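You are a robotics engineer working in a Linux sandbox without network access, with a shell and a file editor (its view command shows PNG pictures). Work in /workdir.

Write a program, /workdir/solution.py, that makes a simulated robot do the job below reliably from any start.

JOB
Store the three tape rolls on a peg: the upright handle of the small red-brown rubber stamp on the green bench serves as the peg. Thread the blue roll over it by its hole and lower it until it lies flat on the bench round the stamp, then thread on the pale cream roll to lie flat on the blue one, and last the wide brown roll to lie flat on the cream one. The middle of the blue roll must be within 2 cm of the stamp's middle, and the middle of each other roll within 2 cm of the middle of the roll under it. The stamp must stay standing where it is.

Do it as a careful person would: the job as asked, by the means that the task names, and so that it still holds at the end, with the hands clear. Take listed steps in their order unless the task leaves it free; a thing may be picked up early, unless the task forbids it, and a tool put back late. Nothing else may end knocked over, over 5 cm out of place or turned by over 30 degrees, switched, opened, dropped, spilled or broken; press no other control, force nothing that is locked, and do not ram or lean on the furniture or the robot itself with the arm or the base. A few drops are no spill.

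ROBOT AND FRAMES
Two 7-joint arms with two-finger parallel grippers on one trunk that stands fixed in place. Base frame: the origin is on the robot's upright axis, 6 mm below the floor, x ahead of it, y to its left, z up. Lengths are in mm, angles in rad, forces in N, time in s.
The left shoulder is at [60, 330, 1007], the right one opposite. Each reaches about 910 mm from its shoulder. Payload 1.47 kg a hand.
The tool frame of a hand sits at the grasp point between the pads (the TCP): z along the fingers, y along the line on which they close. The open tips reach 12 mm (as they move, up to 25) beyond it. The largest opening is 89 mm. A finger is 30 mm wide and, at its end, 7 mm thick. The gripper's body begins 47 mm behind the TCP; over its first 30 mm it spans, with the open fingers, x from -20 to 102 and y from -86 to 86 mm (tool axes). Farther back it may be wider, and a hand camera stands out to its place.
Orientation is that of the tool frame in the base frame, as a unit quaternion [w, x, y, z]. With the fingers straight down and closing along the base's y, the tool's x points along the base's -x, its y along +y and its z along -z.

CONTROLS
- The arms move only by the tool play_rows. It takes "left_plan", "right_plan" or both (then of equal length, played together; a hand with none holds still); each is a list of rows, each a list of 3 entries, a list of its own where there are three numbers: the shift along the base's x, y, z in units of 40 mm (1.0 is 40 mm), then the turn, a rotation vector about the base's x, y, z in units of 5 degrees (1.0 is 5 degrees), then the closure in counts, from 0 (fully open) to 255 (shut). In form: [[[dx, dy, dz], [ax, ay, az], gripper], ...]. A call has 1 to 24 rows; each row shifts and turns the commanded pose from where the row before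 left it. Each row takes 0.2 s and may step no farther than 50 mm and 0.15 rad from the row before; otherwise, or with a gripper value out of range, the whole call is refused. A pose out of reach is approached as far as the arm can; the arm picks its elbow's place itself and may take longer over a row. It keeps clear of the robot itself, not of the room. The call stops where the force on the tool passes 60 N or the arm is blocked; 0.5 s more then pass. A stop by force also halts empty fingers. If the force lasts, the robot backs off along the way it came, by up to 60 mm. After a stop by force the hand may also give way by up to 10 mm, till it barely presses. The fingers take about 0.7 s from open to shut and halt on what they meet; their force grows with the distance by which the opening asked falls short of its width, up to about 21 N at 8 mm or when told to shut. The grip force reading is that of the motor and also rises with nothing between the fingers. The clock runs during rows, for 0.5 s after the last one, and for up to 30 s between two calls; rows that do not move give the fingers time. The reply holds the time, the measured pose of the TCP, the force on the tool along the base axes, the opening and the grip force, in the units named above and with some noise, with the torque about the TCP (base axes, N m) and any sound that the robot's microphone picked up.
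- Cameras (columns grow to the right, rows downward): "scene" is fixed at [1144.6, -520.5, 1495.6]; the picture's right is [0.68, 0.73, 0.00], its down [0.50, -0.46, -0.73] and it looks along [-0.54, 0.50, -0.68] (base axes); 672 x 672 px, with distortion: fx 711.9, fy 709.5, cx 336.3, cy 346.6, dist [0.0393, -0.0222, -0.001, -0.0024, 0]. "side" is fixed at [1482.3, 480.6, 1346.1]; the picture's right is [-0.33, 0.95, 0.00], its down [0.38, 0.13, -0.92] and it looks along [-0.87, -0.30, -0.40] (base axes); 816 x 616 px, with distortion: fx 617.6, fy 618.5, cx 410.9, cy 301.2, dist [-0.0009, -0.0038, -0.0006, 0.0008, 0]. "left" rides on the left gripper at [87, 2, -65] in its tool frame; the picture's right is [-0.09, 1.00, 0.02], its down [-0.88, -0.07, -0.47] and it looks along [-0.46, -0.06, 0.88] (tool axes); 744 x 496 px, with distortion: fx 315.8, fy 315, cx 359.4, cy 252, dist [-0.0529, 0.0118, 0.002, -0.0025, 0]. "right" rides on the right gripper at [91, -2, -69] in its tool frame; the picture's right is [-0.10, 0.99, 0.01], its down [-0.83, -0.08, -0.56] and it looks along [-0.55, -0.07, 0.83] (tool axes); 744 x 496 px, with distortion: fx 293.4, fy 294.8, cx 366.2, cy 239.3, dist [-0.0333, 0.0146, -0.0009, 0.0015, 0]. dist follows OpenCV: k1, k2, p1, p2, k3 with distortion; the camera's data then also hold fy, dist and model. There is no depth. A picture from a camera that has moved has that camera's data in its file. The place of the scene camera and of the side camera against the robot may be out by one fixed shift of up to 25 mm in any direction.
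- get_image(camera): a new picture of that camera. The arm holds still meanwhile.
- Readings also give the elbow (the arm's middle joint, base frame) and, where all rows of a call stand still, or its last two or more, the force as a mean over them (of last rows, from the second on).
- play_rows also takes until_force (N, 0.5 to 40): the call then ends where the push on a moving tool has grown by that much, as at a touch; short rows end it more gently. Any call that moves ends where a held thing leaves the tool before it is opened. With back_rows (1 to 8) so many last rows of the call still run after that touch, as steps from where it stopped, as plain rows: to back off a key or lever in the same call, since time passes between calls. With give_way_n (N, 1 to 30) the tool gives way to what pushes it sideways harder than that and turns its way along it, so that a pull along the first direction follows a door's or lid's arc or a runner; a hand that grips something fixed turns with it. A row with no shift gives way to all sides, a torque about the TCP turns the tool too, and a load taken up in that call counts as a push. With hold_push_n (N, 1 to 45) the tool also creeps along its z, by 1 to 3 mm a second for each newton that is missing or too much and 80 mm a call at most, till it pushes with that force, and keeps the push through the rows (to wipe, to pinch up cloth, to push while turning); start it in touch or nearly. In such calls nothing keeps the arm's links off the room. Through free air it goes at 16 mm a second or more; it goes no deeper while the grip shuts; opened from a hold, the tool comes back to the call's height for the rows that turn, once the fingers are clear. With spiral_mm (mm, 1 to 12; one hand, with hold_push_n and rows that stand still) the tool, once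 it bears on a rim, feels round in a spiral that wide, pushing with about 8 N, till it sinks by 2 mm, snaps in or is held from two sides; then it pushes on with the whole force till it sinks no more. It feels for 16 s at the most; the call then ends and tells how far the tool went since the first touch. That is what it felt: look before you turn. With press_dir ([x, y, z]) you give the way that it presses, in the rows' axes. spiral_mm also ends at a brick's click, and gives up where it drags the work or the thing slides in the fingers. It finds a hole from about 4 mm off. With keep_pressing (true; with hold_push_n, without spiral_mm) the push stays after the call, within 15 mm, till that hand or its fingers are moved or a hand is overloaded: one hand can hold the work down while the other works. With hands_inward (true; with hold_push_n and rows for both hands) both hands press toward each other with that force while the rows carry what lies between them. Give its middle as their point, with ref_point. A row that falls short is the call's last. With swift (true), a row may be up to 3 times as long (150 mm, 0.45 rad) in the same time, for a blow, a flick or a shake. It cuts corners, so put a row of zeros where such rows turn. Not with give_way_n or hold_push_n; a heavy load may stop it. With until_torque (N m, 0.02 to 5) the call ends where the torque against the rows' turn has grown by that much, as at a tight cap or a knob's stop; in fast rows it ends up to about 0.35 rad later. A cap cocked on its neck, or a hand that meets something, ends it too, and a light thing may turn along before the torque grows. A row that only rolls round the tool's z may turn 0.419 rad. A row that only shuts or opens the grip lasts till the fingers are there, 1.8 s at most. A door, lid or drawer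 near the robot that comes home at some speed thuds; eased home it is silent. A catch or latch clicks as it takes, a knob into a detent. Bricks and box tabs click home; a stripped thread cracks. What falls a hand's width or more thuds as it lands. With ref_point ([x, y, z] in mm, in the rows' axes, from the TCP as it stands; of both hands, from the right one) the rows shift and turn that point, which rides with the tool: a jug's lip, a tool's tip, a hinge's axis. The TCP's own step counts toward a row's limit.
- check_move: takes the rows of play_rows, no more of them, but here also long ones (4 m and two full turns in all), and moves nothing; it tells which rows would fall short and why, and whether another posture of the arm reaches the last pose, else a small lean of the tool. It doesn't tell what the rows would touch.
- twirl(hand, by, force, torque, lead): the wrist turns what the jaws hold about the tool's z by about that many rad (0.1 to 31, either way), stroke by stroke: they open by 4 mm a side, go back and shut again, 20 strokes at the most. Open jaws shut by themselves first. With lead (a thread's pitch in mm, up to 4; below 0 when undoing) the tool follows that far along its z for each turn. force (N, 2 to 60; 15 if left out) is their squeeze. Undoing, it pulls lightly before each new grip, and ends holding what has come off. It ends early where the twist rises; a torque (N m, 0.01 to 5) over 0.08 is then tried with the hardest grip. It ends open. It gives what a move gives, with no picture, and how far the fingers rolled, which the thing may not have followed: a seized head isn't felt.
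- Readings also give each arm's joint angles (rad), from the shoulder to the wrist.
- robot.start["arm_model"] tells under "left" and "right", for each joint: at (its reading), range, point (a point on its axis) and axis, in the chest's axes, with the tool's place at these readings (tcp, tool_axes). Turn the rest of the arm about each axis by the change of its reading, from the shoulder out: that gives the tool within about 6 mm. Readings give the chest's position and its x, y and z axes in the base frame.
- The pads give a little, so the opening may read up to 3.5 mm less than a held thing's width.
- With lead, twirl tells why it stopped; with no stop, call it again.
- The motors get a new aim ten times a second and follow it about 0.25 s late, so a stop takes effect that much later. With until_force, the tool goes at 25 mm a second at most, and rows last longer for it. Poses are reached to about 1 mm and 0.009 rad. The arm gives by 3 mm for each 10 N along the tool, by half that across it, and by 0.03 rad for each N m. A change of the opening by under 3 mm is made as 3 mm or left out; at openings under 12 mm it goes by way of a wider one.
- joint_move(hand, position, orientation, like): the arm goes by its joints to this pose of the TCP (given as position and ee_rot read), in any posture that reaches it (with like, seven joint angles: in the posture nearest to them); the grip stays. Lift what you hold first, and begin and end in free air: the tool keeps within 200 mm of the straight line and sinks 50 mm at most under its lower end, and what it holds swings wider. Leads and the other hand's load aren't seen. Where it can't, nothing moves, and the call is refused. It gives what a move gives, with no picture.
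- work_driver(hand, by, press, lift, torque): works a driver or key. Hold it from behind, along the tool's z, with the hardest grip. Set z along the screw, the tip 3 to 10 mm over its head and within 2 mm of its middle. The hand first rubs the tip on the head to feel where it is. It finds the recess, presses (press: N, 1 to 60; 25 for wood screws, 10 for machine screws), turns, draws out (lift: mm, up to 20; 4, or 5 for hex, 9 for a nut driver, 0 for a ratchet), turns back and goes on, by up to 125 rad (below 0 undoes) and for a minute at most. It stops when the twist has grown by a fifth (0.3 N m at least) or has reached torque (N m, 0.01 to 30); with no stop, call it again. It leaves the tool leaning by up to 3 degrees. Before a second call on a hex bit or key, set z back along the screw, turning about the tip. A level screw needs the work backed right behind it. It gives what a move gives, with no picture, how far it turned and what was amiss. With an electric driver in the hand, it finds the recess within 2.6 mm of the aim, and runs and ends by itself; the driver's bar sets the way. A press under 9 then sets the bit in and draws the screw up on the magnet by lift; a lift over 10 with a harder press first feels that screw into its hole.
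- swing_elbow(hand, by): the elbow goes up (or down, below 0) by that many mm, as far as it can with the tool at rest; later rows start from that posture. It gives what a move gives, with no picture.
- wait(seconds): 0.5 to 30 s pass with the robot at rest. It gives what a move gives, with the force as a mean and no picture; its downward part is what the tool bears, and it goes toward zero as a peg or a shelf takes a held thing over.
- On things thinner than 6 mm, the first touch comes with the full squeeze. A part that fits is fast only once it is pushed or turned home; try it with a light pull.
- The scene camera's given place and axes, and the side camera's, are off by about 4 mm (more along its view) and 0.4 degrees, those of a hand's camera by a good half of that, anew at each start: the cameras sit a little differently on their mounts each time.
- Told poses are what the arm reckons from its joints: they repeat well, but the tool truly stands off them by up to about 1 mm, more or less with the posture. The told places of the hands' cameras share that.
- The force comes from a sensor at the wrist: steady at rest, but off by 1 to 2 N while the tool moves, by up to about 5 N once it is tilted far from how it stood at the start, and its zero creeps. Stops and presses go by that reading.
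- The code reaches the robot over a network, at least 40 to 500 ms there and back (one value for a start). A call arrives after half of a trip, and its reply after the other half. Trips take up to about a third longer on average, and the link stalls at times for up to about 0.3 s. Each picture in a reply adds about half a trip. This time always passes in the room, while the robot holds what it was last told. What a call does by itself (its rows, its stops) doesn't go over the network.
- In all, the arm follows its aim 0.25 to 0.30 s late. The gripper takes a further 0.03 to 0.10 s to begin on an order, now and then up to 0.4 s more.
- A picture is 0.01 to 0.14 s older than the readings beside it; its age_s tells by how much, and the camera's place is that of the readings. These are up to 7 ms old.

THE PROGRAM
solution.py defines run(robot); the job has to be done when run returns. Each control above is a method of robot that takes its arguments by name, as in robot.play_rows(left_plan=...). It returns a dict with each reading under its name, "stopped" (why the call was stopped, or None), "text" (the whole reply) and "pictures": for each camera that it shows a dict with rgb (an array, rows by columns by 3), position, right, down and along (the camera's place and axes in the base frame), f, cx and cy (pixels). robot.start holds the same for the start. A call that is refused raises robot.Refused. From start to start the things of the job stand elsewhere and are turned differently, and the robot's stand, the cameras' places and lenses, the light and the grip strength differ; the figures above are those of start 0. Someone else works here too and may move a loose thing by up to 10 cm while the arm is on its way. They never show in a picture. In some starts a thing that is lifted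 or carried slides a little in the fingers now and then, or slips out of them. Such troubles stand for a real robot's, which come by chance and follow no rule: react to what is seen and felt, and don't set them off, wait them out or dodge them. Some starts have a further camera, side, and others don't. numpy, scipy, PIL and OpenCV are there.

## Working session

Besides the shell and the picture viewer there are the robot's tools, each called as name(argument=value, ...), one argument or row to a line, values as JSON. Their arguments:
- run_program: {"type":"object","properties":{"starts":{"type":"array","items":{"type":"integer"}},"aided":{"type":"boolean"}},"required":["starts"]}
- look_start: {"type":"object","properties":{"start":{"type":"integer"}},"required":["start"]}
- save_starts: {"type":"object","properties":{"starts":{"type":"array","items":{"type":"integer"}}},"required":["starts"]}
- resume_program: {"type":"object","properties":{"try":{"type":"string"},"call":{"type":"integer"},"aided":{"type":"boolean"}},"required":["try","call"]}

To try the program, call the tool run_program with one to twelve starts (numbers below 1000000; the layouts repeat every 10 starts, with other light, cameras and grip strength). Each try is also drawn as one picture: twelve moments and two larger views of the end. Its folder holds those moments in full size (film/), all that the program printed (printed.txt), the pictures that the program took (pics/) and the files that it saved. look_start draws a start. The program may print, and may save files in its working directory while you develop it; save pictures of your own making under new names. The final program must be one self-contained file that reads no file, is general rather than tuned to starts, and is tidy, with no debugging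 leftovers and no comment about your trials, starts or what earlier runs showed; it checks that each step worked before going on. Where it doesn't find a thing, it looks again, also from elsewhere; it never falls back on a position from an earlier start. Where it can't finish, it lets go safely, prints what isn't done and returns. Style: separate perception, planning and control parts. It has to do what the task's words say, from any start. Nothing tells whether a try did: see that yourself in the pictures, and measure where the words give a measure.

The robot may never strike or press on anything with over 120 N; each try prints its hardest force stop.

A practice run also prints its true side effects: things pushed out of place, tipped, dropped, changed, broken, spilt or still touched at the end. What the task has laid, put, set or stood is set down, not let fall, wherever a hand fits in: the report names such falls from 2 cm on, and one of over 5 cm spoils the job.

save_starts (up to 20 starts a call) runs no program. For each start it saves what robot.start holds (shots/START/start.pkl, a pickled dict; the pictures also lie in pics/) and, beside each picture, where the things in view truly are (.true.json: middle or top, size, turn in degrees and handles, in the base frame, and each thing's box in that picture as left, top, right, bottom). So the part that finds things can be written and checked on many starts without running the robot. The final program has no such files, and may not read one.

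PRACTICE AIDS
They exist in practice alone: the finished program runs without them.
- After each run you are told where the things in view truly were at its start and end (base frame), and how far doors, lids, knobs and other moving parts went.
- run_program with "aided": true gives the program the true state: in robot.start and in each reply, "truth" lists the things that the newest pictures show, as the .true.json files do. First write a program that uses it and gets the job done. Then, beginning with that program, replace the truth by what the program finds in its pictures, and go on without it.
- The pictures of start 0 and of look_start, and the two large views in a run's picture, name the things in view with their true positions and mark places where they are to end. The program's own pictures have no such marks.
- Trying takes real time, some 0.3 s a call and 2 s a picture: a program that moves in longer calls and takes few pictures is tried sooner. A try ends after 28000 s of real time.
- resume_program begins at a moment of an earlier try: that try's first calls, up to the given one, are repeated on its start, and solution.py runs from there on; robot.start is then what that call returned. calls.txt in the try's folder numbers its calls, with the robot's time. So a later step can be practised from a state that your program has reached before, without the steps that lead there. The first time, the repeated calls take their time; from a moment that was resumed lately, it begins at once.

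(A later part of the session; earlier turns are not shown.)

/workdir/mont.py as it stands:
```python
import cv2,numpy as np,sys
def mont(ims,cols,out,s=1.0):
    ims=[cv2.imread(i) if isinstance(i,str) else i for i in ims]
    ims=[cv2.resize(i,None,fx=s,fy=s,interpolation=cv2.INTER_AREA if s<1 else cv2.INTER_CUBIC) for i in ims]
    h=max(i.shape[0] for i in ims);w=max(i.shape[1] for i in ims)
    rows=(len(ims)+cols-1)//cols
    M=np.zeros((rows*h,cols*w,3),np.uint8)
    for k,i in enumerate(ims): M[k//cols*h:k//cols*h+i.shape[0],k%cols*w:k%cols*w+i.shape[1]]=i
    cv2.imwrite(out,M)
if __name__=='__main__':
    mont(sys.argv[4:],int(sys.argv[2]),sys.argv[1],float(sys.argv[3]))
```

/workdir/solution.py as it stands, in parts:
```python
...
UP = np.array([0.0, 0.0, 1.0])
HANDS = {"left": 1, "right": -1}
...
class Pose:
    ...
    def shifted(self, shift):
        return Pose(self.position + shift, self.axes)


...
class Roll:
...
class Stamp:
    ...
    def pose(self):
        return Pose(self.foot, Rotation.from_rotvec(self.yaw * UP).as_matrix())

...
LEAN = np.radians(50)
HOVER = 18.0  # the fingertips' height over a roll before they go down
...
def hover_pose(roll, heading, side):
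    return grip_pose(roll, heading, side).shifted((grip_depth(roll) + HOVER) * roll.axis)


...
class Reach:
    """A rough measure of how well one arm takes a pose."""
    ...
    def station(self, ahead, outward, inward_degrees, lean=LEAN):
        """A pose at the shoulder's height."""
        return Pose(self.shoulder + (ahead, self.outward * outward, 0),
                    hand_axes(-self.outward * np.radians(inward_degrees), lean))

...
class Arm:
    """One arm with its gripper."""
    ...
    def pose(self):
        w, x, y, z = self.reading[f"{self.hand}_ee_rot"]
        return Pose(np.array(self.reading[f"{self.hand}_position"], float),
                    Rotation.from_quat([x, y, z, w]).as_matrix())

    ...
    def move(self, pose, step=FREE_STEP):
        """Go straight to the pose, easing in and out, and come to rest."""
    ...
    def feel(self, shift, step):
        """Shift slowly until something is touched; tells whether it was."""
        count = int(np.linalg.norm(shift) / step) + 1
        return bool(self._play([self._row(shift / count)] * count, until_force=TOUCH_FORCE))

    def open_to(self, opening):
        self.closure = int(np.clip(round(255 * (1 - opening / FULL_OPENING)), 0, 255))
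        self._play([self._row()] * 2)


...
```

run_program(
  starts=[0,2,4],
  aided=true,
)

```text
start 0: the program ran to its end; ended at 140 s after 92 calls; force stops 0; side effects: none; picture: runs/005_start0/film.png
truly, at the start (base frame, mm): masking tape middle [735.0, 94.0, 778.0], turned -80.0 degrees; bench back top [649.0, 161.0, 766.0], turned 90.0 degrees; clear tape roll middle [693.0, -238.0, 778.0], turned 129.0 degrees; brown tape roll middle [595.0, 308.0, 790.0], turned 74.0 degrees; rubber stamp middle [673.0, -38.0, 805.0], turned 90.0 degrees
truly, at the end (base frame, mm): masking tape middle [674.0, -38.0, 778.0], turned -100.0 degrees; bench back top [649.0, 161.0, 766.0], turned 90.0 degrees; clear tape roll middle [674.0, -37.0, 803.0], turned 139.0 degrees; brown tape roll middle [675.0, -37.0, 839.0], turned 53.0 degrees; rubber stamp middle [673.0, -38.0, 805.0], turned 90.0 degrees; kitchen scale middle [890.0, -295.0, 775.0], turned 63.0 degrees; oil pad middle [900.0, -115.0, 776.0], turned 80.0 degrees
truly, parts that move: kitchen scale tare button slides from 0 (shut) to 2 (open) mm: -0 at the start, -0 to -0 on the way, -0 at the end
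8, 2.089, 0.29, 0.466, -1.492] [172.0, -511.1, 1214.9]
72.5 roll2 cream [ 654.1 -222.2  834.7] 42.8 [693.0, -238.0, 778.0] 0 [2.161, -0.902, -2.039, 2.086, 0.222, 0.22, -1.491] [234.9, -506.8, 1170.1]
False
76.4 grip cream [ 653.4 -222.3  799.5] 16.1 [693.0, -237.0, 778.0] 0 [2.194, -0.983, -2.087, 2.073, 0.192, 0.171, -1.524] [248.1, -513.2, 1148.0]
width 16.1 14.199660179591852
78.8 lift cream [ 653.6 -222.7  892.4] 16.1 [693.0, -238.0, 871.0] 1 [2.094, -0.775, -1.951, 2.086, 0.272, 0.319, -1.435] [212.0, -494.8, 1203.3]
82.2 above cream [632.2 -28.3 891.3] 16.1 [674.0, -37.0, 870.0] 0 [2.567, -0.785, -2.056, 1.99, 0.265, 0.202, -1.299] [274.0, -413.0, 1197.1]
84.8 mid cream [632.4 -28.4 837.2] 16.1 [674.0, -36.0, 816.0] 1 [2.609, -0.913, -2.112, 1.986, 0.216, 0.115, -1.349] [296.9, -417.0, 1164.9]
True stopped in row 12 (right hand): the force on the tool changed by as much as was asked; the commanded pose now lies on the row's line, as far along as the tool got
21.2 0.1
level 785.0999999999999 766.0
Plan(hand='left', side=1, pick_heading=np.float64(-1.0471975511965976), place_heading=np.float64(-1.3962634015954636), play=28.0) True
103.8 peg1 brown [614.7  64.  903.8] 8.1 [595.0, 308.0, 790.0] 0 [2.505, -0.663, -2.101, 1.965, 0.529, 0.492, -1.635] [249.0, 412.8, 1221.1]
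105.6 peg2 brown [653.4  14.2 888.9] 8.1 [595.0, 308.0, 790.0] 0 [2.754, -0.784, -2.246, 1.756, 0.464, 0.476, -1.564] [289.0, 378.9, 1191.0]
109.2 roll1 brown [542.3 358.4 915.9] 46.0 [595.0, 308.0, 790.0] 0 [1.452, -0.333, -1.749, 2.311, 0.808, 0.757, -1.988] [98.9, 440.0, 1281.2]
112.7 roll2 brown [557.2 291.7 858.2] 46.0 [595.0, 308.0, 790.0] 0 [1.772, -0.539, -1.874, 2.367, 0.841, 0.428, -2.021] [142.0, 481.1, 1249.9]
False
116.8 grip brown [556.6 291.8 819.4] 20.5 [595.0, 308.0, 790.0] 0 [1.864, -0.656, -1.976, 2.358, 0.824, 0.346, -2.087] [163.1, 502.9, 1226.0]
width 20.5 18.40156703125406
119.2 lift brown [556.9 291.3 910.7] 20.5 [595.0, 308.0, 881.0] 0 [1.599, -0.374, -1.712, 2.346, 0.883, 0.593, -1.943] [115.0, 441.8, 1277.1]
124.0 above brown [631.5 -40.4 911.3] 20.5 [674.0, -38.0, 882.0] 1 [2.857, -0.731, -2.246, 1.765, 0.469, 0.424, -1.459] [282.9, 352.1, 1202.9]
126.2 mid brown [632.9 -39.1 880.3] 20.5 [675.0, -37.0, 851.0] 1 [2.873, -0.792, -2.265, 1.765, 0.496, 0.386, -1.536] [294.9, 352.9, 1188.9]
True stopped in row 11 (left hand): the force on the tool changed by as much as was asked; the commanded pose now lies on the row's line, as far along as the tool got
24.8 0.0

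start 2: the program ran to its end; ended at 137 s after 92 calls; force stops 0; side effects: none; picture: runs/005_start2/film.png
truly, at the start (base frame, mm): masking tape middle [817.0, 20.0, 773.0], turned -89.0 degrees; bench back top [729.0, 110.0, 760.0], turned 89.0 degrees; clear tape roll middle [701.0, -273.0, 772.0], turned -20.0 degrees; brown tape roll middle [720.0, 207.0, 784.0], turned 92.0 degrees; rubber stamp middle [754.0, -98.0, 799.0], turned 89.0 degrees
truly, at the end (base frame, mm): masking tape middle [754.0, -98.0, 773.0], turned -50.0 degrees; bench back top [729.0, 110.0, 760.0], turned 89.0 degrees; clear tape roll middle [753.0, -97.0, 797.0], turned -10.0 degrees; brown tape roll middle [753.0, -97.0, 833.0], turned 82.0 degrees; rubber stamp middle [754.0, -98.0, 799.0], turned 89.0 degrees; oil pad middle [871.0, -196.0, 771.0], turned 76.0 degrees
truly, parts that move: kitchen scale tare button slides from 0 (shut) to 2 (open) mm: -0 at the start, -0 to -0 on the way, -0 at the end
0] 0 [0.634, 0.611, -1.063, 1.916, 1.517, 1.347, -2.131] [239.0, -254.9, 1232.1]
72.3 roll2 cream [ 661.5 -257.4  828.8] 41.5 [701.0, -273.0, 772.0] 0 [0.675, 0.754, -0.929, 1.927, 1.721, 1.243, -2.206] [261.0, -223.0, 1199.0]
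False
76.0 grip cream [ 661.4 -257.2  794.2] 16.1 [700.0, -272.0, 773.0] 0 [0.632, 0.819, -0.871, 1.911, 1.777, 1.237, -2.258] [275.1, -221.9, 1181.8]
width 16.1 14.199660179591852
78.3 lift cream [ 661.7 -257.3  886.3] 16.1 [700.0, -273.0, 865.0] 0 [0.744, 0.651, -1.018, 1.929, 1.62, 1.246, -2.107] [236.9, -228.0, 1223.1]
81.4 above cream [713.3 -88.7 886.4] 16.1 [754.0, -97.0, 865.0] 1 [0.785, 0.826, -0.853, 1.58, 1.656, 1.182, -1.929] [257.0, -189.0, 1180.0]
83.9 mid cream [712.1 -89.6 830.3] 16.1 [753.0, -98.0, 809.0] 1 [0.75, 0.916, -0.803, 1.573, 1.735, 1.171, -2.018] [271.9, -183.8, 1156.0]
True stopped in row 11 (right hand): the force on the tool changed by as much as was asked; the commanded pose now lies on the row's line, as far along as the tool got
20.8 0.0
level 780.5 760.0
Plan(hand='left', side=1, pick_heading=np.float64(-1.0471975511965976), place_heading=np.float64(-1.2217304763960306), play=28.0) True
102.3 peg1 brown [678.3  -8.7 898. ] 8.1 [720.0, 207.0, 784.0] 0 [0.646, 0.627, -0.347, 1.627, 1.421, 0.782, -1.829] [239.8, 217.0, 1215.0]
104.0 peg2 brown [725.5 -49.7 883.5] 8.1 [720.0, 207.0, 784.0] 0 [0.621, 0.845, -0.33, 1.318, 1.379, 0.785, -1.7] [275.1, 196.9, 1163.8]
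107.1 roll1 brown [668.  257.8 910.3] 45.9 [720.0, 207.0, 784.0] 0 [0.356, 0.429, -0.522, 1.899, 1.361, 1.011, -2.035] [221.9, 297.8, 1254.0]
110.4 roll2 brown [682.4 190.9 853.2] 45.9 [720.0, 207.0, 784.0] 0 [0.405, 0.557, -0.414, 1.861, 1.517, 0.869, -2.093] [247.9, 271.9, 1229.9]
False
114.3 grip brown [682.4 191.2 813.8] 20.1 [720.0, 207.0, 785.0] 0 [0.377, 0.637, -0.38, 1.843, 1.588, 0.866, -2.175] [266.1, 270.0, 1213.8]
width 20.1 18.40156703125406
116.6 lift brown [682.4 191.5 905.8] 20.1 [720.0, 208.0, 877.0] 0 [0.436, 0.459, -0.452, 1.862, 1.41, 0.883, -1.972] [226.1, 278.0, 1248.9]
121.2 above brown [ 712.4 -108.7  904.8] 20.1 [753.0, -100.0, 876.0] 1 [0.698, 0.869, -0.328, 1.237, 1.342, 0.749, -1.58] [267.0, 178.7, 1158.0]
123.3 mid brown [ 712.9 -106.6  872.7] 20.1 [753.0, -97.0, 844.0] 0 [0.684, 0.911, -0.3, 1.239, 1.374, 0.714, -1.625] [273.2, 176.0, 1146.9]
True stopped in row 11 (left hand): the force on the tool changed by as much as was asked; the commanded pose now lies on the row's line, as far along as the tool got
25.1 0.0

start 4: the program ran to its end; ended at 143 s after 92 calls; force stops 0; side effects: none; picture: runs/005_start4/film.png
truly, at the start (base frame, mm): masking tape middle [780.0, 87.0, 771.0], turned -179.0 degrees; bench back top [734.0, 152.0, 758.0], turned 87.0 degrees; clear tape roll middle [765.0, -314.0, 770.0], turned 42.0 degrees; brown tape roll middle [818.0, 266.0, 782.0], turned 81.0 degrees; rubber stamp middle [779.0, -30.0, 797.0], turned 87.0 degrees
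truly, at the end (base frame, mm): masking tape middle [780.0, -30.0, 771.0], turned -156.0 degrees; bench back top [734.0, 152.0, 758.0], turned 87.0 degrees; clear tape roll middle [780.0, -29.0, 795.0], turned 72.0 degrees; brown tape roll middle [781.0, -30.0, 831.0], turned 70.0 degrees; rubber stamp middle [779.0, -30.0, 797.0], turned 87.0 degrees; oil pad middle [893.0, -147.0, 769.0], turned 79.0 degrees
truly, parts that move: kitchen scale tare button slides from 0 (shut) to 2 (open) mm: -0 at the start, -0 to -0 on the way, -0 at the end
70.0] 0 [0.71, 0.663, -1.077, 1.911, 1.716, 1.086, -1.932] [242.1, -235.1, 1222.8]
74.0 roll2 cream [ 734.  -286.4  827.4] 42.4 [765.0, -314.0, 770.0] 0 [0.681, 0.876, -0.927, 1.794, 1.932, 1.016, -1.969] [277.0, -208.1, 1170.1]
False
77.8 grip cream [ 733.8 -285.7  792.4] 15.9 [765.0, -314.0, 771.0] 1 [0.644, 0.935, -0.876, 1.775, 1.993, 1.011, -2.023] [289.1, -209.1, 1153.9]
width 15.9 14.199660179591852
80.2 lift cream [ 734.  -286.3  884.1] 15.7 [765.0, -314.0, 863.0] 1 [0.724, 0.77, -0.988, 1.803, 1.808, 1.007, -1.876] [257.0, -214.2, 1197.1]
84.5 above cream [737.5 -21.  883.6] 15.7 [778.0, -30.0, 862.0] 1 [0.813, 0.958, -0.852, 1.384, 1.721, 1.138, -1.792] [266.9, -167.9, 1147.0]
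87.1 mid cream [739.  -20.7 829.1] 15.7 [780.0, -30.0, 808.0] 1 [0.773, 1.038, -0.787, 1.356, 1.768, 1.103, -1.866] [279.8, -167.0, 1124.1]
True stopped in row 12 (right hand): the force on the tool changed by as much as was asked; the commanded pose now lies on the row's line, as far along as the tool got
20.8 0.0
level 777.3 758.0
Plan(hand='left', side=1, pick_heading=np.float64(-1.0471975511965976), place_heading=np.float64(-1.2217304763960306), play=28.0) True
106.8 peg1 brown [704.   60.3 895.5] 8.1 [818.0, 266.0, 782.0] 0 [0.873, 0.824, -0.902, 1.6, 1.689, 1.175, -1.897] [244.0, 175.0, 1182.0]
108.6 peg2 brown [750.9  18.1 882. ] 8.1 [818.0, 266.0, 782.0] 0 [0.768, 1.002, -0.836, 1.292, 1.707, 1.145, -1.756] [278.0, 172.8, 1135.0]
111.8 roll1 brown [765.1 316.8 907.5] 45.9 [818.0, 266.0, 782.0] 0 [0.386, 0.934, -0.939, 1.386, 1.644, 1.417, -1.916] [310.7, 274.0, 1157.1]
115.3 roll2 brown [779.7 250.7 851.2] 45.9 [818.0, 266.0, 782.0] 0 [0.466, 1.016, -0.871, 1.381, 1.735, 1.281, -1.93] [316.9, 246.1, 1133.1]
False
119.4 grip brown [779.9 250.5 812. ] 20.0 [819.0, 266.0, 782.0] 0 [0.447, 1.087, -0.845, 1.361, 1.785, 1.271, -1.972] [326.0, 246.1, 1112.2]
width 20.0 18.40156703125406
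121.8 lift brown [779.9 249.9 903.8] 20.0 [819.0, 266.0, 875.0] 0 [0.487, 0.949, -0.925, 1.37, 1.682, 1.325, -1.854] [307.1, 246.9, 1152.1]
126.2 above brown [737.9 -39.6 902.5] 20.0 [779.0, -31.0, 873.0] 0 [0.857, 0.991, -0.84, 1.262, 1.691, 1.075, -1.655] [263.1, 155.9, 1138.0]
128.4 mid brown [739.7 -38.6 872.4] 20.0 [781.0, -30.0, 843.0] 1 [0.833, 1.031, -0.799, 1.255, 1.726, 1.054, -1.712] [269.9, 155.9, 1126.1]
True stopped in row 11 (left hand): the force on the tool changed by as much as was asked; the commanded pose now lies on the row's line, as far along as the tool got
25.1 0.2
```

```bash
cd /workdir; cat > src/quiet.py <<'E'
import builtins as _b
def print(*a,**k):
    with open('out.txt','a') as f: _b.print(*a,**k,file=f)
    if a and str(a[0]).startswith(('SETBACK','MOVED','NO PLAN','Setback','Not done','Done')): _b.print(*a[:2])
E
cat src/[0-3]*.py src/aided_job.py src/quiet.py > solution.py
```

```text
(no output)
```

run_program(
  starts=[1,3,5,6,7,8,9,10,11,14],
  aided=true,
)

```text
start 1: the program ran to its end; ended at 43 s after 27 calls; force stops 0; side effects: none; picture: runs/006_start1/film.png
truly, at the start (base frame, mm): masking tape middle [585.0, 138.0, 780.0], turned 24.0 degrees; bench back top [645.0, 200.0, 768.0], turned 91.0 degrees; clear tape roll middle [718.0, -182.0, 780.0], turned 9.0 degrees; brown tape roll middle [631.0, 385.0, 792.0], turned -4.0 degrees; rubber stamp middle [707.0, 35.0, 807.0], turned 91.0 degrees
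truly, at the end (base frame, mm): masking tape middle [584.0, 142.0, 780.0], turned 27.0 degrees; bench back top [645.0, 200.0, 768.0], turned 91.0 degrees; clear tape roll middle [718.0, -182.0, 780.0], turned 9.0 degrees; brown tape roll middle [631.0, 385.0, 792.0], turned -4.0 degrees; rubber stamp middle [707.0, 35.0, 807.0], turned 91.0 degrees; oil pad middle [849.0, -102.0, 778.0], turned 97.0 degrees; white polishing cloth middle [936.0, 93.0, 777.0], its own corners [[1013.0, 104.0, 776.0], [866.0, 101.0, 778.0], [860.0, 111.0, 780.0], [1006.0, 112.0, 774.0]], 31% lying open; mobile phone middle [927.0, 34.0, 772.0], turned 95.0 degrees; pen middle [955.0, 157.0, 773.0], turned 179.0 degrees; zip bag middle [951.0, 292.0, 784.0]
truly, parts that move: kitchen scale tare button slides from 0 (shut) to 2 (open) mm: -0 at the start, -0 to -0 on the way, -0 at the end
SETBACK stopped in row 5 (right hand): the held thing left the tool; the commanded pose is now the measured one

start 3: the program ran to its end; ended at 48 s after 27 calls; force stops 0; side effects: masking tape was dropped, not set down; masking tape was let fall 7 cm into its place; picture: runs/006_start3/film.png
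truly, at the start (base frame, mm): masking tape middle [613.0, 154.0, 773.0], turned -104.0 degrees; bench back top [677.0, 103.0, 761.0], turned 87.0 degrees; clear tape roll middle [595.0, -242.0, 773.0], turned 54.0 degrees; brown tape roll middle [616.0, 314.0, 785.0], turned -105.0 degrees; rubber stamp middle [680.0, -54.0, 800.0], turned 87.0 degrees
truly, at the end (base frame, mm): masking tape middle [609.0, 147.0, 773.0], turned -83.0 degrees; bench back top [677.0, 103.0, 761.0], turned 87.0 degrees; clear tape roll middle [595.0, -242.0, 773.0], turned 54.0 degrees; brown tape roll middle [616.0, 314.0, 785.0], turned -105.0 degrees; rubber stamp middle [680.0, -54.0, 800.0], turned 87.0 degrees; dusty plastic strip middle [777.0, 625.0, 763.0], turned 109.0 degrees; zip bag middle [989.0, 173.0, 777.0]; white polishing cloth middle [960.0, -25.0, 771.0], its own corners [[1038.0, -20.0, 769.0], [891.0, -12.0, 771.0], [886.0, -2.0, 774.0], [1031.0, -11.0, 768.0]], 31% lying open; dusty plastic strip middle [750.0, 691.0, 773.0], turned 82.0 degrees; dusty plastic strip middle [747.0, 699.0, 778.0], turned 93.0 degrees; dusty plastic strip middle [739.0, 695.0, 763.0], turned 89.0 degrees; dusty plastic strip middle [743.0, 697.0, 768.0], turned 92.0 degrees
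truly, parts that move: kitchen scale tare button slides from 0 (shut) to 2 (open) mm: -0 at the start, -0 to -0 on the way, -0 at the end
SETBACK stopped in row 8 (right hand): the held thing left the tool; the commanded pose is now the measured one

start 5: the program ran to its end; ended at 148 s after 92 calls; force stops 0; side effects: none; picture: runs/006_start5/film.png
truly, at the start (base frame, mm): masking tape middle [744.0, 72.0, 769.0], turned -60.0 degrees; bench back top [654.0, 153.0, 757.0], turned 89.0 degrees; clear tape roll middle [653.0, -300.0, 769.0], turned 137.0 degrees; brown tape roll middle [576.0, 276.0, 781.0], turned 75.0 degrees; rubber stamp middle [604.0, -103.0, 796.0], turned 89.0 degrees
truly, at the end (base frame, mm): masking tape middle [603.0, -103.0, 769.0], turned -72.0 degrees; bench back top [654.0, 153.0, 757.0], turned 89.0 degrees; clear tape roll middle [602.0, -102.0, 794.0], turned 147.0 degrees; brown tape roll middle [602.0, -102.0, 830.0], turned 55.0 degrees; rubber stamp middle [604.0, -103.0, 796.0], turned 89.0 degrees; oil pad middle [892.0, -150.0, 767.0], turned 118.0 degrees; kitchen scale middle [894.0, -351.0, 766.0], turned 85.0 degrees
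truly, parts that move: kitchen scale tare button slides from 0 (shut) to 2 (open) mm: -0 at the start, -0 to -0 on the way, -0 at the end

start 6: the program ran to its end; ended at 163 s after 93 calls; force stops 0; side effects: none; picture: runs/006_start6/film.png
truly, at the start (base frame, mm): masking tape middle [639.0, 155.0, 773.0], turned -95.0 degrees; bench back top [675.0, 61.0, 761.0], turned 86.0 degrees; clear tape roll middle [587.0, -285.0, 773.0], turned 73.0 degrees; brown tape roll middle [804.0, 243.0, 785.0], turned 35.0 degrees; rubber stamp middle [749.0, -183.0, 800.0], turned 86.0 degrees
truly, at the end (base frame, mm): masking tape middle [749.0, -182.0, 773.0], turned -105.0 degrees; bench back top [675.0, 61.0, 761.0], turned 86.0 degrees; clear tape roll middle [750.0, -181.0, 798.0], turned 74.0 degrees; brown tape roll middle [751.0, -182.0, 834.0], turned 45.0 degrees; rubber stamp middle [749.0, -183.0, 800.0], turned 86.0 degrees; oil pad middle [912.0, -257.0, 771.0], turned 93.0 degrees; kitchen scale middle [846.0, -416.0, 770.0], turned 48.0 degrees
truly, parts that move: kitchen scale tare button slides from 0 (shut) to 2 (open) mm: -0 at the start, -0 to -0 on the way, -0 at the end

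start 7: the program ran to its end; ended at 154 s after 92 calls; force stops 0; side effects: none; picture: runs/006_start7/film.png
truly, at the start (base frame, mm): masking tape middle [713.0, 40.0, 766.0], turned 26.0 degrees; bench back top [731.0, 71.0, 753.0], turned 83.0 degrees; clear tape roll middle [610.0, -327.0, 765.0], turned 61.0 degrees; brown tape roll middle [743.0, 179.0, 777.0], turned 172.0 degrees; rubber stamp middle [744.0, -121.0, 792.0], turned 83.0 degrees
truly, at the end (base frame, mm): masking tape middle [744.0, -121.0, 766.0], turned 29.0 degrees; bench back top [731.0, 71.0, 753.0], turned 83.0 degrees; clear tape roll middle [744.0, -121.0, 790.0], turned 71.0 degrees; brown tape roll middle [744.0, -122.0, 826.0], turned 172.0 degrees; rubber stamp middle [744.0, -121.0, 792.0], turned 83.0 degrees; oil pad middle [930.0, -234.0, 764.0], turned 76.0 degrees
truly, parts that move: kitchen scale tare button slides from 0 (shut) to 2 (open) mm: -0 at the start, -0 to -0 on the way, -0 at the end

start 8: the program ran to its end; ended at 138 s after 92 calls; force stops 0; side effects: none; picture: runs/006_start8/film.png
truly, at the start (base frame, mm): masking tape middle [610.0, 70.0, 780.0], turned 142.0 degrees; bench back top [680.0, 102.0, 768.0], turned 87.0 degrees; clear tape roll middle [638.0, -312.0, 780.0], turned 28.0 degrees; brown tape roll middle [700.0, 260.0, 792.0], turned -178.0 degrees; rubber stamp middle [634.0, -95.0, 807.0], turned 87.0 degrees
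truly, at the end (base frame, mm): masking tape middle [634.0, -95.0, 780.0], turned 129.0 degrees; bench back top [680.0, 102.0, 768.0], turned 87.0 degrees; clear tape roll middle [635.0, -95.0, 805.0], turned 47.0 degrees; brown tape roll middle [636.0, -95.0, 841.0], turned 162.0 degrees; rubber stamp middle [634.0, -95.0, 807.0], turned 87.0 degrees; oil pad middle [934.0, -197.0, 779.0], turned 120.0 degrees
truly, parts that move: kitchen scale tare button slides from 0 (shut) to 2 (open) mm: -0 at the start, -0 to -0 on the way, -0 at the end

start 9: the program ran to its end; ended at 145 s after 92 calls; force stops 0; side effects: none; picture: runs/006_start9/film.png
truly, at the start (base frame, mm): masking tape middle [800.0, 101.0, 780.0], turned -82.0 degrees; bench back top [743.0, 86.0, 767.0], turned 86.0 degrees; clear tape roll middle [729.0, -320.0, 779.0], turned -157.0 degrees; brown tape roll middle [704.0, 280.0, 791.0], turned 25.0 degrees; rubber stamp middle [675.0, -119.0, 806.0], turned 86.0 degrees
truly, at the end (base frame, mm): masking tape middle [674.0, -120.0, 780.0], turned -107.0 degrees; bench back top [743.0, 86.0, 767.0], turned 86.0 degrees; clear tape roll middle [675.0, -121.0, 804.0], turned -147.0 degrees; brown tape roll middle [675.0, -122.0, 840.0], turned 4.0 degrees; rubber stamp middle [675.0, -119.0, 806.0], turned 86.0 degrees; oil pad middle [902.0, -257.0, 778.0], turned 119.0 degrees
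truly, parts that move: kitchen scale tare button slides from 0 (shut) to 2 (open) mm: -0 at the start, -0 to -0 on the way, -0 at the end

start 10: the program ran to its end; ended at 174 s after 92 calls; force stops 0; side effects: none; picture: runs/006_start10/film.png
truly, at the start (base frame, mm): masking tape middle [735.0, 94.0, 778.0], turned -80.0 degrees; bench back top [649.0, 161.0, 766.0], turned 90.0 degrees; clear tape roll middle [693.0, -238.0, 778.0], turned 129.0 degrees; brown tape roll middle [595.0, 308.0, 790.0], turned 74.0 degrees; rubber stamp middle [673.0, -38.0, 805.0], turned 90.0 degrees
truly, at the end (base frame, mm): masking tape middle [672.0, -39.0, 778.0], turned -100.0 degrees; bench back top [649.0, 161.0, 766.0], turned 90.0 degrees; clear tape roll middle [673.0, -40.0, 803.0], turned 149.0 degrees; brown tape roll middle [673.0, -41.0, 839.0], turned 53.0 degrees; rubber stamp middle [673.0, -38.0, 805.0], turned 90.0 degrees; kitchen scale middle [890.0, -295.0, 775.0], turned 63.0 degrees; oil pad middle [900.0, -115.0, 776.0], turned 80.0 degrees
truly, parts that move: kitchen scale tare button slides from 0 (shut) to 2 (open) mm: -0 at the start, -0 to -0 on the way, -0 at the end

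start 11: the program ran to its end; ended at 135 s after 92 calls; force stops 0; side effects: none; picture: runs/006_start11/film.png
truly, at the start (base frame, mm): masking tape middle [585.0, 138.0, 780.0], turned 24.0 degrees; bench back top [645.0, 200.0, 768.0], turned 91.0 degrees; clear tape roll middle [718.0, -182.0, 780.0], turned 9.0 degrees; brown tape roll middle [631.0, 385.0, 792.0], turned -4.0 degrees; rubber stamp middle [707.0, 35.0, 807.0], turned 91.0 degrees
truly, at the end (base frame, mm): masking tape middle [707.0, 36.0, 780.0], turned 25.0 degrees; bench back top [645.0, 200.0, 768.0], turned 91.0 degrees; clear tape roll middle [707.0, 36.0, 805.0], turned 39.0 degrees; brown tape roll middle [707.0, 35.0, 841.0], turned -35.0 degrees; rubber stamp middle [707.0, 35.0, 807.0], turned 91.0 degrees; oil pad middle [849.0, -102.0, 778.0], turned 97.0 degrees; kitchen scale middle [905.0, -280.0, 777.0], turned 110.0 degrees
truly, parts that move: kitchen scale tare button slides from 0 (shut) to 2 (open) mm: -0 at the start, -0 to -0 on the way, -0 at the end

start 14: the program ran to its end; ended at 144 s after 92 calls; force stops 0; side effects: none; picture: runs/006_start14/film.png
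truly, at the start (base frame, mm): masking tape middle [780.0, 87.0, 771.0], turned -179.0 degrees; bench back top [734.0, 151.0, 758.0], turned 87.0 degrees; clear tape roll middle [765.0, -314.0, 770.0], turned 42.0 degrees; brown tape roll middle [818.0, 266.0, 782.0], turned 81.0 degrees; rubber stamp middle [779.0, -30.0, 797.0], turned 87.0 degrees
truly, at the end (base frame, mm): masking tape middle [780.0, -30.0, 771.0], turned -155.0 degrees; bench back top [734.0, 151.0, 758.0], turned 87.0 degrees; clear tape roll middle [780.0, -30.0, 795.0], turned 72.0 degrees; brown tape roll middle [782.0, -30.0, 831.0], turned 71.0 degrees; rubber stamp middle [779.0, -30.0, 797.0], turned 87.0 degrees; oil pad middle [893.0, -147.0, 769.0], turned 79.0 degrees
truly, parts that move: kitchen scale tare button slides from 0 (shut) to 2 (open) mm: -0 at the start, -0 to -0 on the way, -0 at the end
```

```bash
cd /workdir; for s in 1 3; do grep -E "^[0-9]|width [0-9]|Plan" runs/006_start$s/out.txt | cut -c1-170; done; grep -h level runs/006*/out.txt | awk '{printf "%d ", $2-$3}'; echo; grep -hE "above" runs/006*/out.txt | sed -E 's/.*\] ([0-9]+) \[.*/\1/' | tr '\n' ' '; grep -E "Plan|mid" runs/006_start6/out.txt | cut -c1-170
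python3 mont.py v/a.png 4 0.62 $(ls runs/006_start14/pics/*.png | grep -v 000_ | sed -n '1,4p;8,9p;12,18p;21,29p' | head -20)
```

```text
Plan(hand='right', side=-1, pick_heading=np.float64(1.5707963267948966), place_heading=np.float64(1.5882496193148399), play=28.0) True
24.9 peg1 blue [669.2 -75.4 905.8] 8.7 [585.0, 138.0, 780.0] 0 [0.632, 0.777, -0.712, 1.466, 1.398, 1.419, -2.054] [268.9, -219.8, 1187.9]
26.9 peg2 blue [698.2 -20.4 890.6] 8.7 [585.0, 138.0, 780.0] 0 [0.6, 0.916, -0.637, 1.253, 1.445, 1.368, -1.958] [290.9, -210.2, 1151.9]
29.4 roll1 blue [564.3  68.  918.6] 50.5 [585.0, 138.0, 780.0] 0 [1.04, 0.539, -0.696, 1.791, 1.44, 1.072, -1.974] [183.0, -186.9, 1238.0]
33.3 roll2 blue [539.2 132.2 837.6] 50.5 [585.0, 138.0, 780.0] 0 [1.07, 0.705, -0.578, 1.747, 1.632, 0.958, -2.065] [192.2, -148.1, 1202.1]
37.3 grip blue [539.3 132.5 802.1] 20.9 [585.0, 139.0, 780.0] 0 [1.038, 0.773, -0.538, 1.728, 1.689, 0.951, -2.126] [204.0, -140.0, 1184.9]
width 20.9 21.662889377249194
39.1 lost blue [539.  131.7 862.8] 0.0 [584.0, 142.0, 780.0] 0 [1.089, 0.656, -0.602, 1.756, 1.587, 0.962, -2.018] [184.8, -154.9, 1212.9]
39.1 lost blue [539.  131.7 862.8] 0.0 [584.0, 142.0, 780.0] 0 [1.089, 0.656, -0.602, 1.756, 1.587, 0.962, -2.018] [184.8, -154.9, 1212.9]
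Plan(hand='right', side=-1, pick_heading=np.float64(1.5707963267948966), place_heading=np.float64(1.5184364492350666), play=28.0) True
26.6 peg1 blue [ 633.4 -161.7  898.8] 8.4 [613.0, 154.0, 773.0] 0 [0.693, 0.675, -0.885, 1.735, 1.405, 1.463, -2.206] [247.1, -228.0, 1214.9]
28.9 peg2 blue [ 667.6 -108.2  884.4] 8.4 [613.0, 154.0, 773.0] 0 [0.684, 0.798, -0.822, 1.571, 1.492, 1.429, -2.122] [266.1, -212.0, 1185.9]
32.0 roll1 blue [593.2  83.9 911.2] 49.9 [613.0, 154.0, 773.0] 0 [1.052, 0.696, -0.782, 1.639, 1.524, 1.168, -1.934] [199.1, -160.1, 1208.0]
36.4 roll2 blue [568.5 148.5 831. ] 49.9 [613.0, 154.0, 773.0] 0 [1.087, 0.846, -0.667, 1.595, 1.684, 1.035, -2.002] [202.9, -127.1, 1170.0]
41.0 grip blue [568.5 148.2 795.2] 20.4 [613.0, 153.0, 774.0] 0 [1.058, 0.909, -0.625, 1.574, 1.73, 1.019, -2.056] [213.0, -121.0, 1154.0]
width 20.4 21.662889377249194
43.6 lost blue [568.4 148.6 887.7] 0.0 [609.0, 147.0, 773.0] 0 [1.114, 0.745, -0.702, 1.606, 1.587, 1.045, -1.908] [191.0, -140.0, 1195.0]
43.6 lost blue [568.4 148.6 887.7] 0.0 [609.0, 147.0, 773.0] 0 [1.114, 0.745, -0.702, 1.606, 1.587, 1.045, -1.908] [191.0, -140.0, 1195.0]
10 20 20 20 8 13 7 9 10 10 15 8 9 10 17 17 16 13 7 7 8 14 14 15 15 39 
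0 1 1 1 1 0 0 1 1 0 1 0 1 1 1 0 3 0 1 1 1 1 1 0 Plan(hand='right', side=-1, pick_heading=np.float64(1.5707963267948966), place_heading=np.float64(1.3613568165555772), play=28.0) True
51.3 mid blue [ 704.2 -179.   824.8] 21.1 [750.0, -182.0, 804.0] 1 [2.419, -1.082, -2.142, 1.63, 0.051, 0.627, -1.534] [293.2, -476.9, 1120.0]
Plan(hand='right', side=-1, pick_heading=np.float64(1.0471975511965976), place_heading=np.float64(1.0471975511965976), play=28.0) True
97.6 mid cream [ 709.9 -166.1  831.8] 15.6 [749.0, -182.0, 810.0] 1 [2.442, -0.963, -2.159, 1.847, 0.202, 0.225, -1.393] [285.0, -462.0, 1150.1]
Plan(hand='left', side=1, pick_heading=np.float64(-1.2217304763960306), place_heading=np.float64(-1.0471975511965976), play=28.0) True
145.8 mid brown [ 712.2 -197.4  874.7] 19.6 [751.0, -181.0, 846.0] 1 [0.836, 1.091, -0.356, 0.983, 1.278, 0.511, -1.229] [262.9, 133.0, 1098.0]
```

View /workdir/v/a.png

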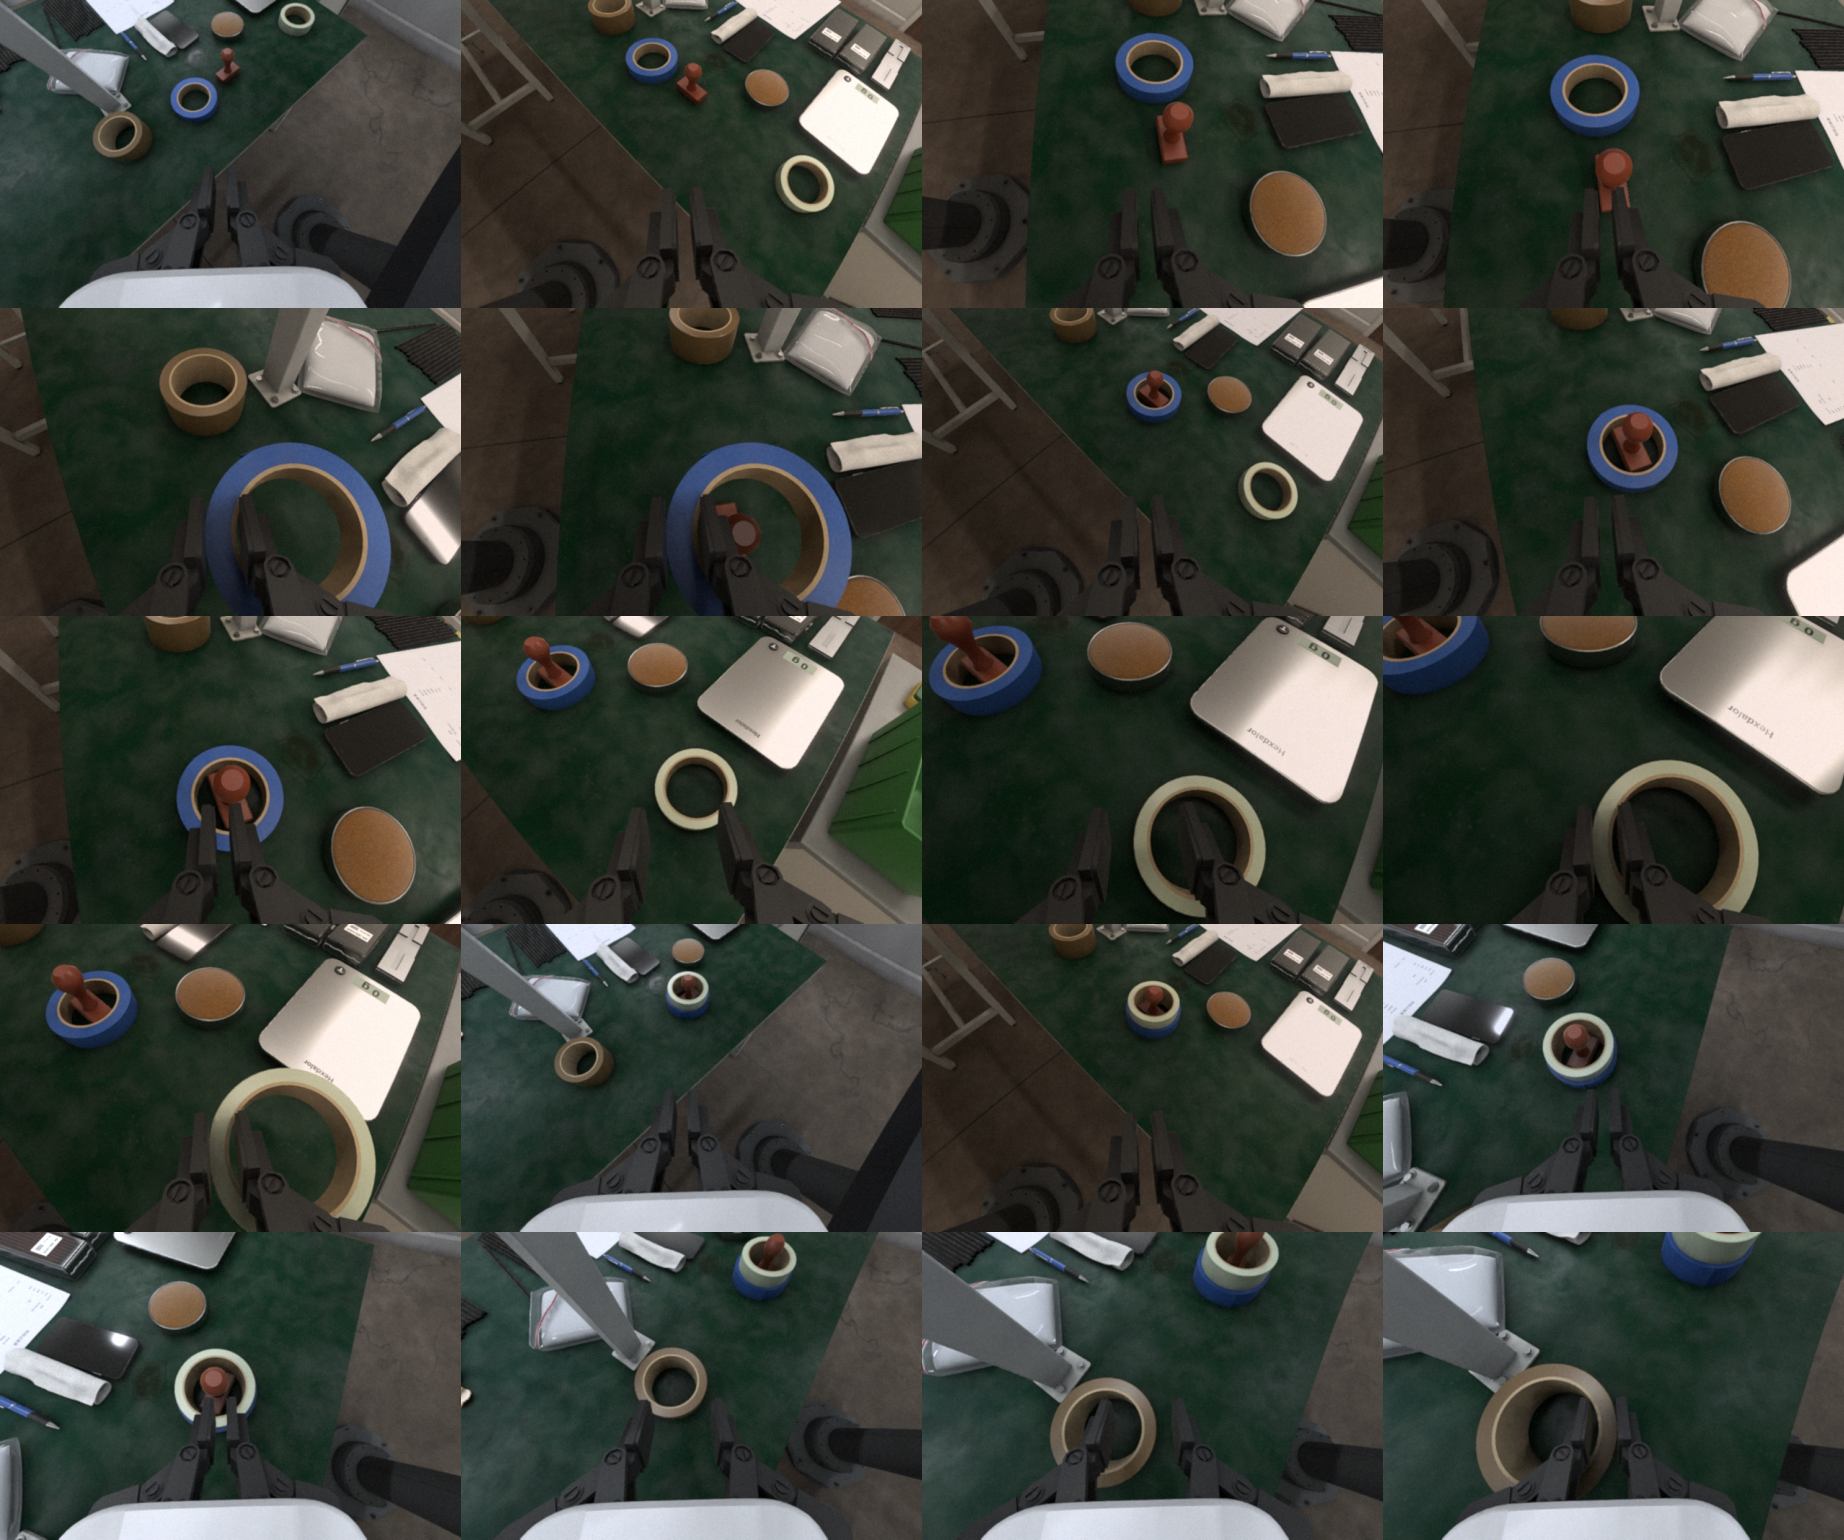

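```bash
cd /workdir; cat > src/grip_test.py <<'E'
def run(robot):
    global grip_depth
    np.set_printoptions(precision=1,suppress=True)
    arms={h:Arm(robot,h) for h in HANDS};reaches={h:Reach(robot.start,h) for h in HANDS}
    def tr(r): return [t for t in r['truth'] if t['name']=='masking tape'][0]
    for h,a in arms.items(): a.move(Pose(reaches[h].station(400,0,0).position+30*UP,a.pose.axes))
    for h,a in arms.items():
        a.closure=230;a.move(reaches[h].station(450,0,100,LEAN/2));a.move(reaches[h].station(450,70,45))
    a=arms['right'];hd=np.radians(90)
    for d in (18,18,14,21):
        grip_depth=lambda r:d
        t=tr(a.reading);roll=Roll('blue',np.array([*t['centre'][:2],t['foot_top_z'][1]]),38,56)
        a.closure=110;hp=hover_pose(roll,hd,-1);a.move(hp.shifted(80*UP));a.move(hp);a.feel(-(HOVER+d)*UP,5);a.open_to(0);p=a.pose
        print('depth',d,a.opening,a.reading['right_grasp_force'])
        try:
            for k in range(3):
                a.move(p.shifted(92*UP),20 if k==0 else 45);t=tr(a.reading);print(' up',t['centre'],t['tilt'],a.opening)
                a.move(p.shifted(8*UP),45)
            a.feel(-10*UP,2);a.open_to(45);a.move(hp)
        except Setback as e:
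            print(' ',e,a.pose.position-p.position);a.reading=robot.wait(seconds=2)
E
cat src/[0-3]*.py src/grip_test.py > solution.py
```

```text
(no output)
```

run_program(
  starts=[1,3],
  aided=true,
)

```text
start 1: the program ran to its end; ended at 91 s after 44 calls; force stops 0; side effects: masking tape was dropped, not set down; masking tape was let fall 5 cm into its place; picture: runs/007_start1/film.png
truly, at the start (base frame, mm): masking tape middle [585.0, 138.0, 780.0], turned 24.0 degrees; bench back top [645.0, 200.0, 768.0], turned 91.0 degrees; clear tape roll middle [718.0, -182.0, 780.0], turned 9.0 degrees; brown tape roll middle [631.0, 385.0, 792.0], turned -4.0 degrees; rubber stamp middle [707.0, 35.0, 807.0], turned 91.0 degrees
truly, at the end (base frame, mm): masking tape middle [576.0, 144.0, 780.0], turned 29.0 degrees; bench back top [645.0, 200.0, 768.0], turned 91.0 degrees; clear tape roll middle [718.0, -182.0, 780.0], turned 9.0 degrees; brown tape roll middle [631.0, 385.0, 792.0], turned -4.0 degrees; rubber stamp middle [707.0, 35.0, 807.0], turned 91.0 degrees; oil pad middle [849.0, -102.0, 778.0], turned 97.0 degrees; white polishing cloth middle [936.0, 93.0, 777.0], its own corners [[1013.0, 104.0, 776.0], [866.0, 101.0, 778.0], [860.0, 111.0, 780.0], [1006.0, 112.0, 774.0]], 31% lying open; mobile phone middle [927.0, 34.0, 772.0], turned 95.0 degrees; pen middle [955.0, 157.0, 773.0], turned 179.0 degrees
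depth 18 21.2 19.8
 up [585.0, 139.0, 873.0] 0 21.2
 up [585.0, 139.0, 872.0] 0 21.2
 up [586.0, 140.0, 870.0] 2 20.0
depth 18 20.9 20.2
  stopped in row 8 (right hand): the held thing left the tool; the commanded pose is now the measured one [-0.9  0.1 92. ]
depth 14 20.0 19.8
 up [575.0, 145.0, 872.0] 0 20.0
 up [576.0, 146.0, 867.0] 1 18.3
 up [575.0, 146.0, 867.0] 1 18.3
depth 21 22.0 20.1
  stopped in row 5 (right hand): the held thing left the tool; the commanded pose is now the measured one [ 0.   0.2 60.5]

start 3: the program ran to its end; ended at 124 s after 58 calls; force stops 0; side effects: none; picture: runs/007_start3/film.png
truly, at the start (base frame, mm): masking tape middle [613.0, 154.0, 773.0], turned -104.0 degrees; bench back top [677.0, 103.0, 761.0], turned 87.0 degrees; clear tape roll middle [595.0, -242.0, 773.0], turned 54.0 degrees; brown tape roll middle [616.0, 314.0, 785.0], turned -105.0 degrees; rubber stamp middle [680.0, -54.0, 800.0], turned 87.0 degrees
truly, at the end (base frame, mm): masking tape middle [614.0, 161.0, 773.0], turned -105.0 degrees; bench back top [677.0, 103.0, 761.0], turned 87.0 degrees; clear tape roll middle [595.0, -242.0, 773.0], turned 54.0 degrees; brown tape roll middle [616.0, 314.0, 785.0], turned -105.0 degrees; rubber stamp middle [680.0, -54.0, 800.0], turned 87.0 degrees; zip bag middle [989.0, 173.0, 777.0]; dusty plastic strip middle [777.0, 625.0, 763.0], turned 109.0 degrees; white polishing cloth middle [960.0, -25.0, 771.0], its own corners [[1038.0, -20.0, 769.0], [891.0, -12.0, 771.0], [886.0, -2.0, 774.0], [1031.0, -11.0, 768.0]], 31% lying open; pen middle [984.0, 38.0, 766.0], turned 175.0 degrees; dusty plastic strip middle [750.0, 691.0, 773.0], turned 82.0 degrees; dusty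 plastic strip middle [747.0, 699.0, 778.0], turned 93.0 degrees; dusty plastic strip middle [739.0, 695.0, 763.0], turned 89.0 degrees; dusty plastic strip middle [743.0, 697.0, 768.0], turned 92.0 degrees
depth 18 19.9 20.9
 up [613.0, 154.0, 865.0] 0 19.9
 up [613.0, 154.0, 866.0] 0 19.9
 up [614.0, 154.0, 866.0] 0 19.9
depth 18 20.4 21.2
 up [612.0, 155.0, 865.0] 0 20.4
 up [613.0, 155.0, 866.0] 0 20.4
 up [614.0, 158.0, 858.0] 4 16.1
depth 14 18.4 20.7
 up [614.0, 159.0, 866.0] 0 18.4
 up [615.0, 160.0, 860.0] 3 16.1
 up [615.0, 160.0, 861.0] 3 16.1
depth 21 22.3 20.8
 up [613.0, 160.0, 865.0] 0 22.3
 up [614.0, 159.0, 866.0] 0 22.3
 up [613.0, 159.0, 866.0] 0 22.3
```

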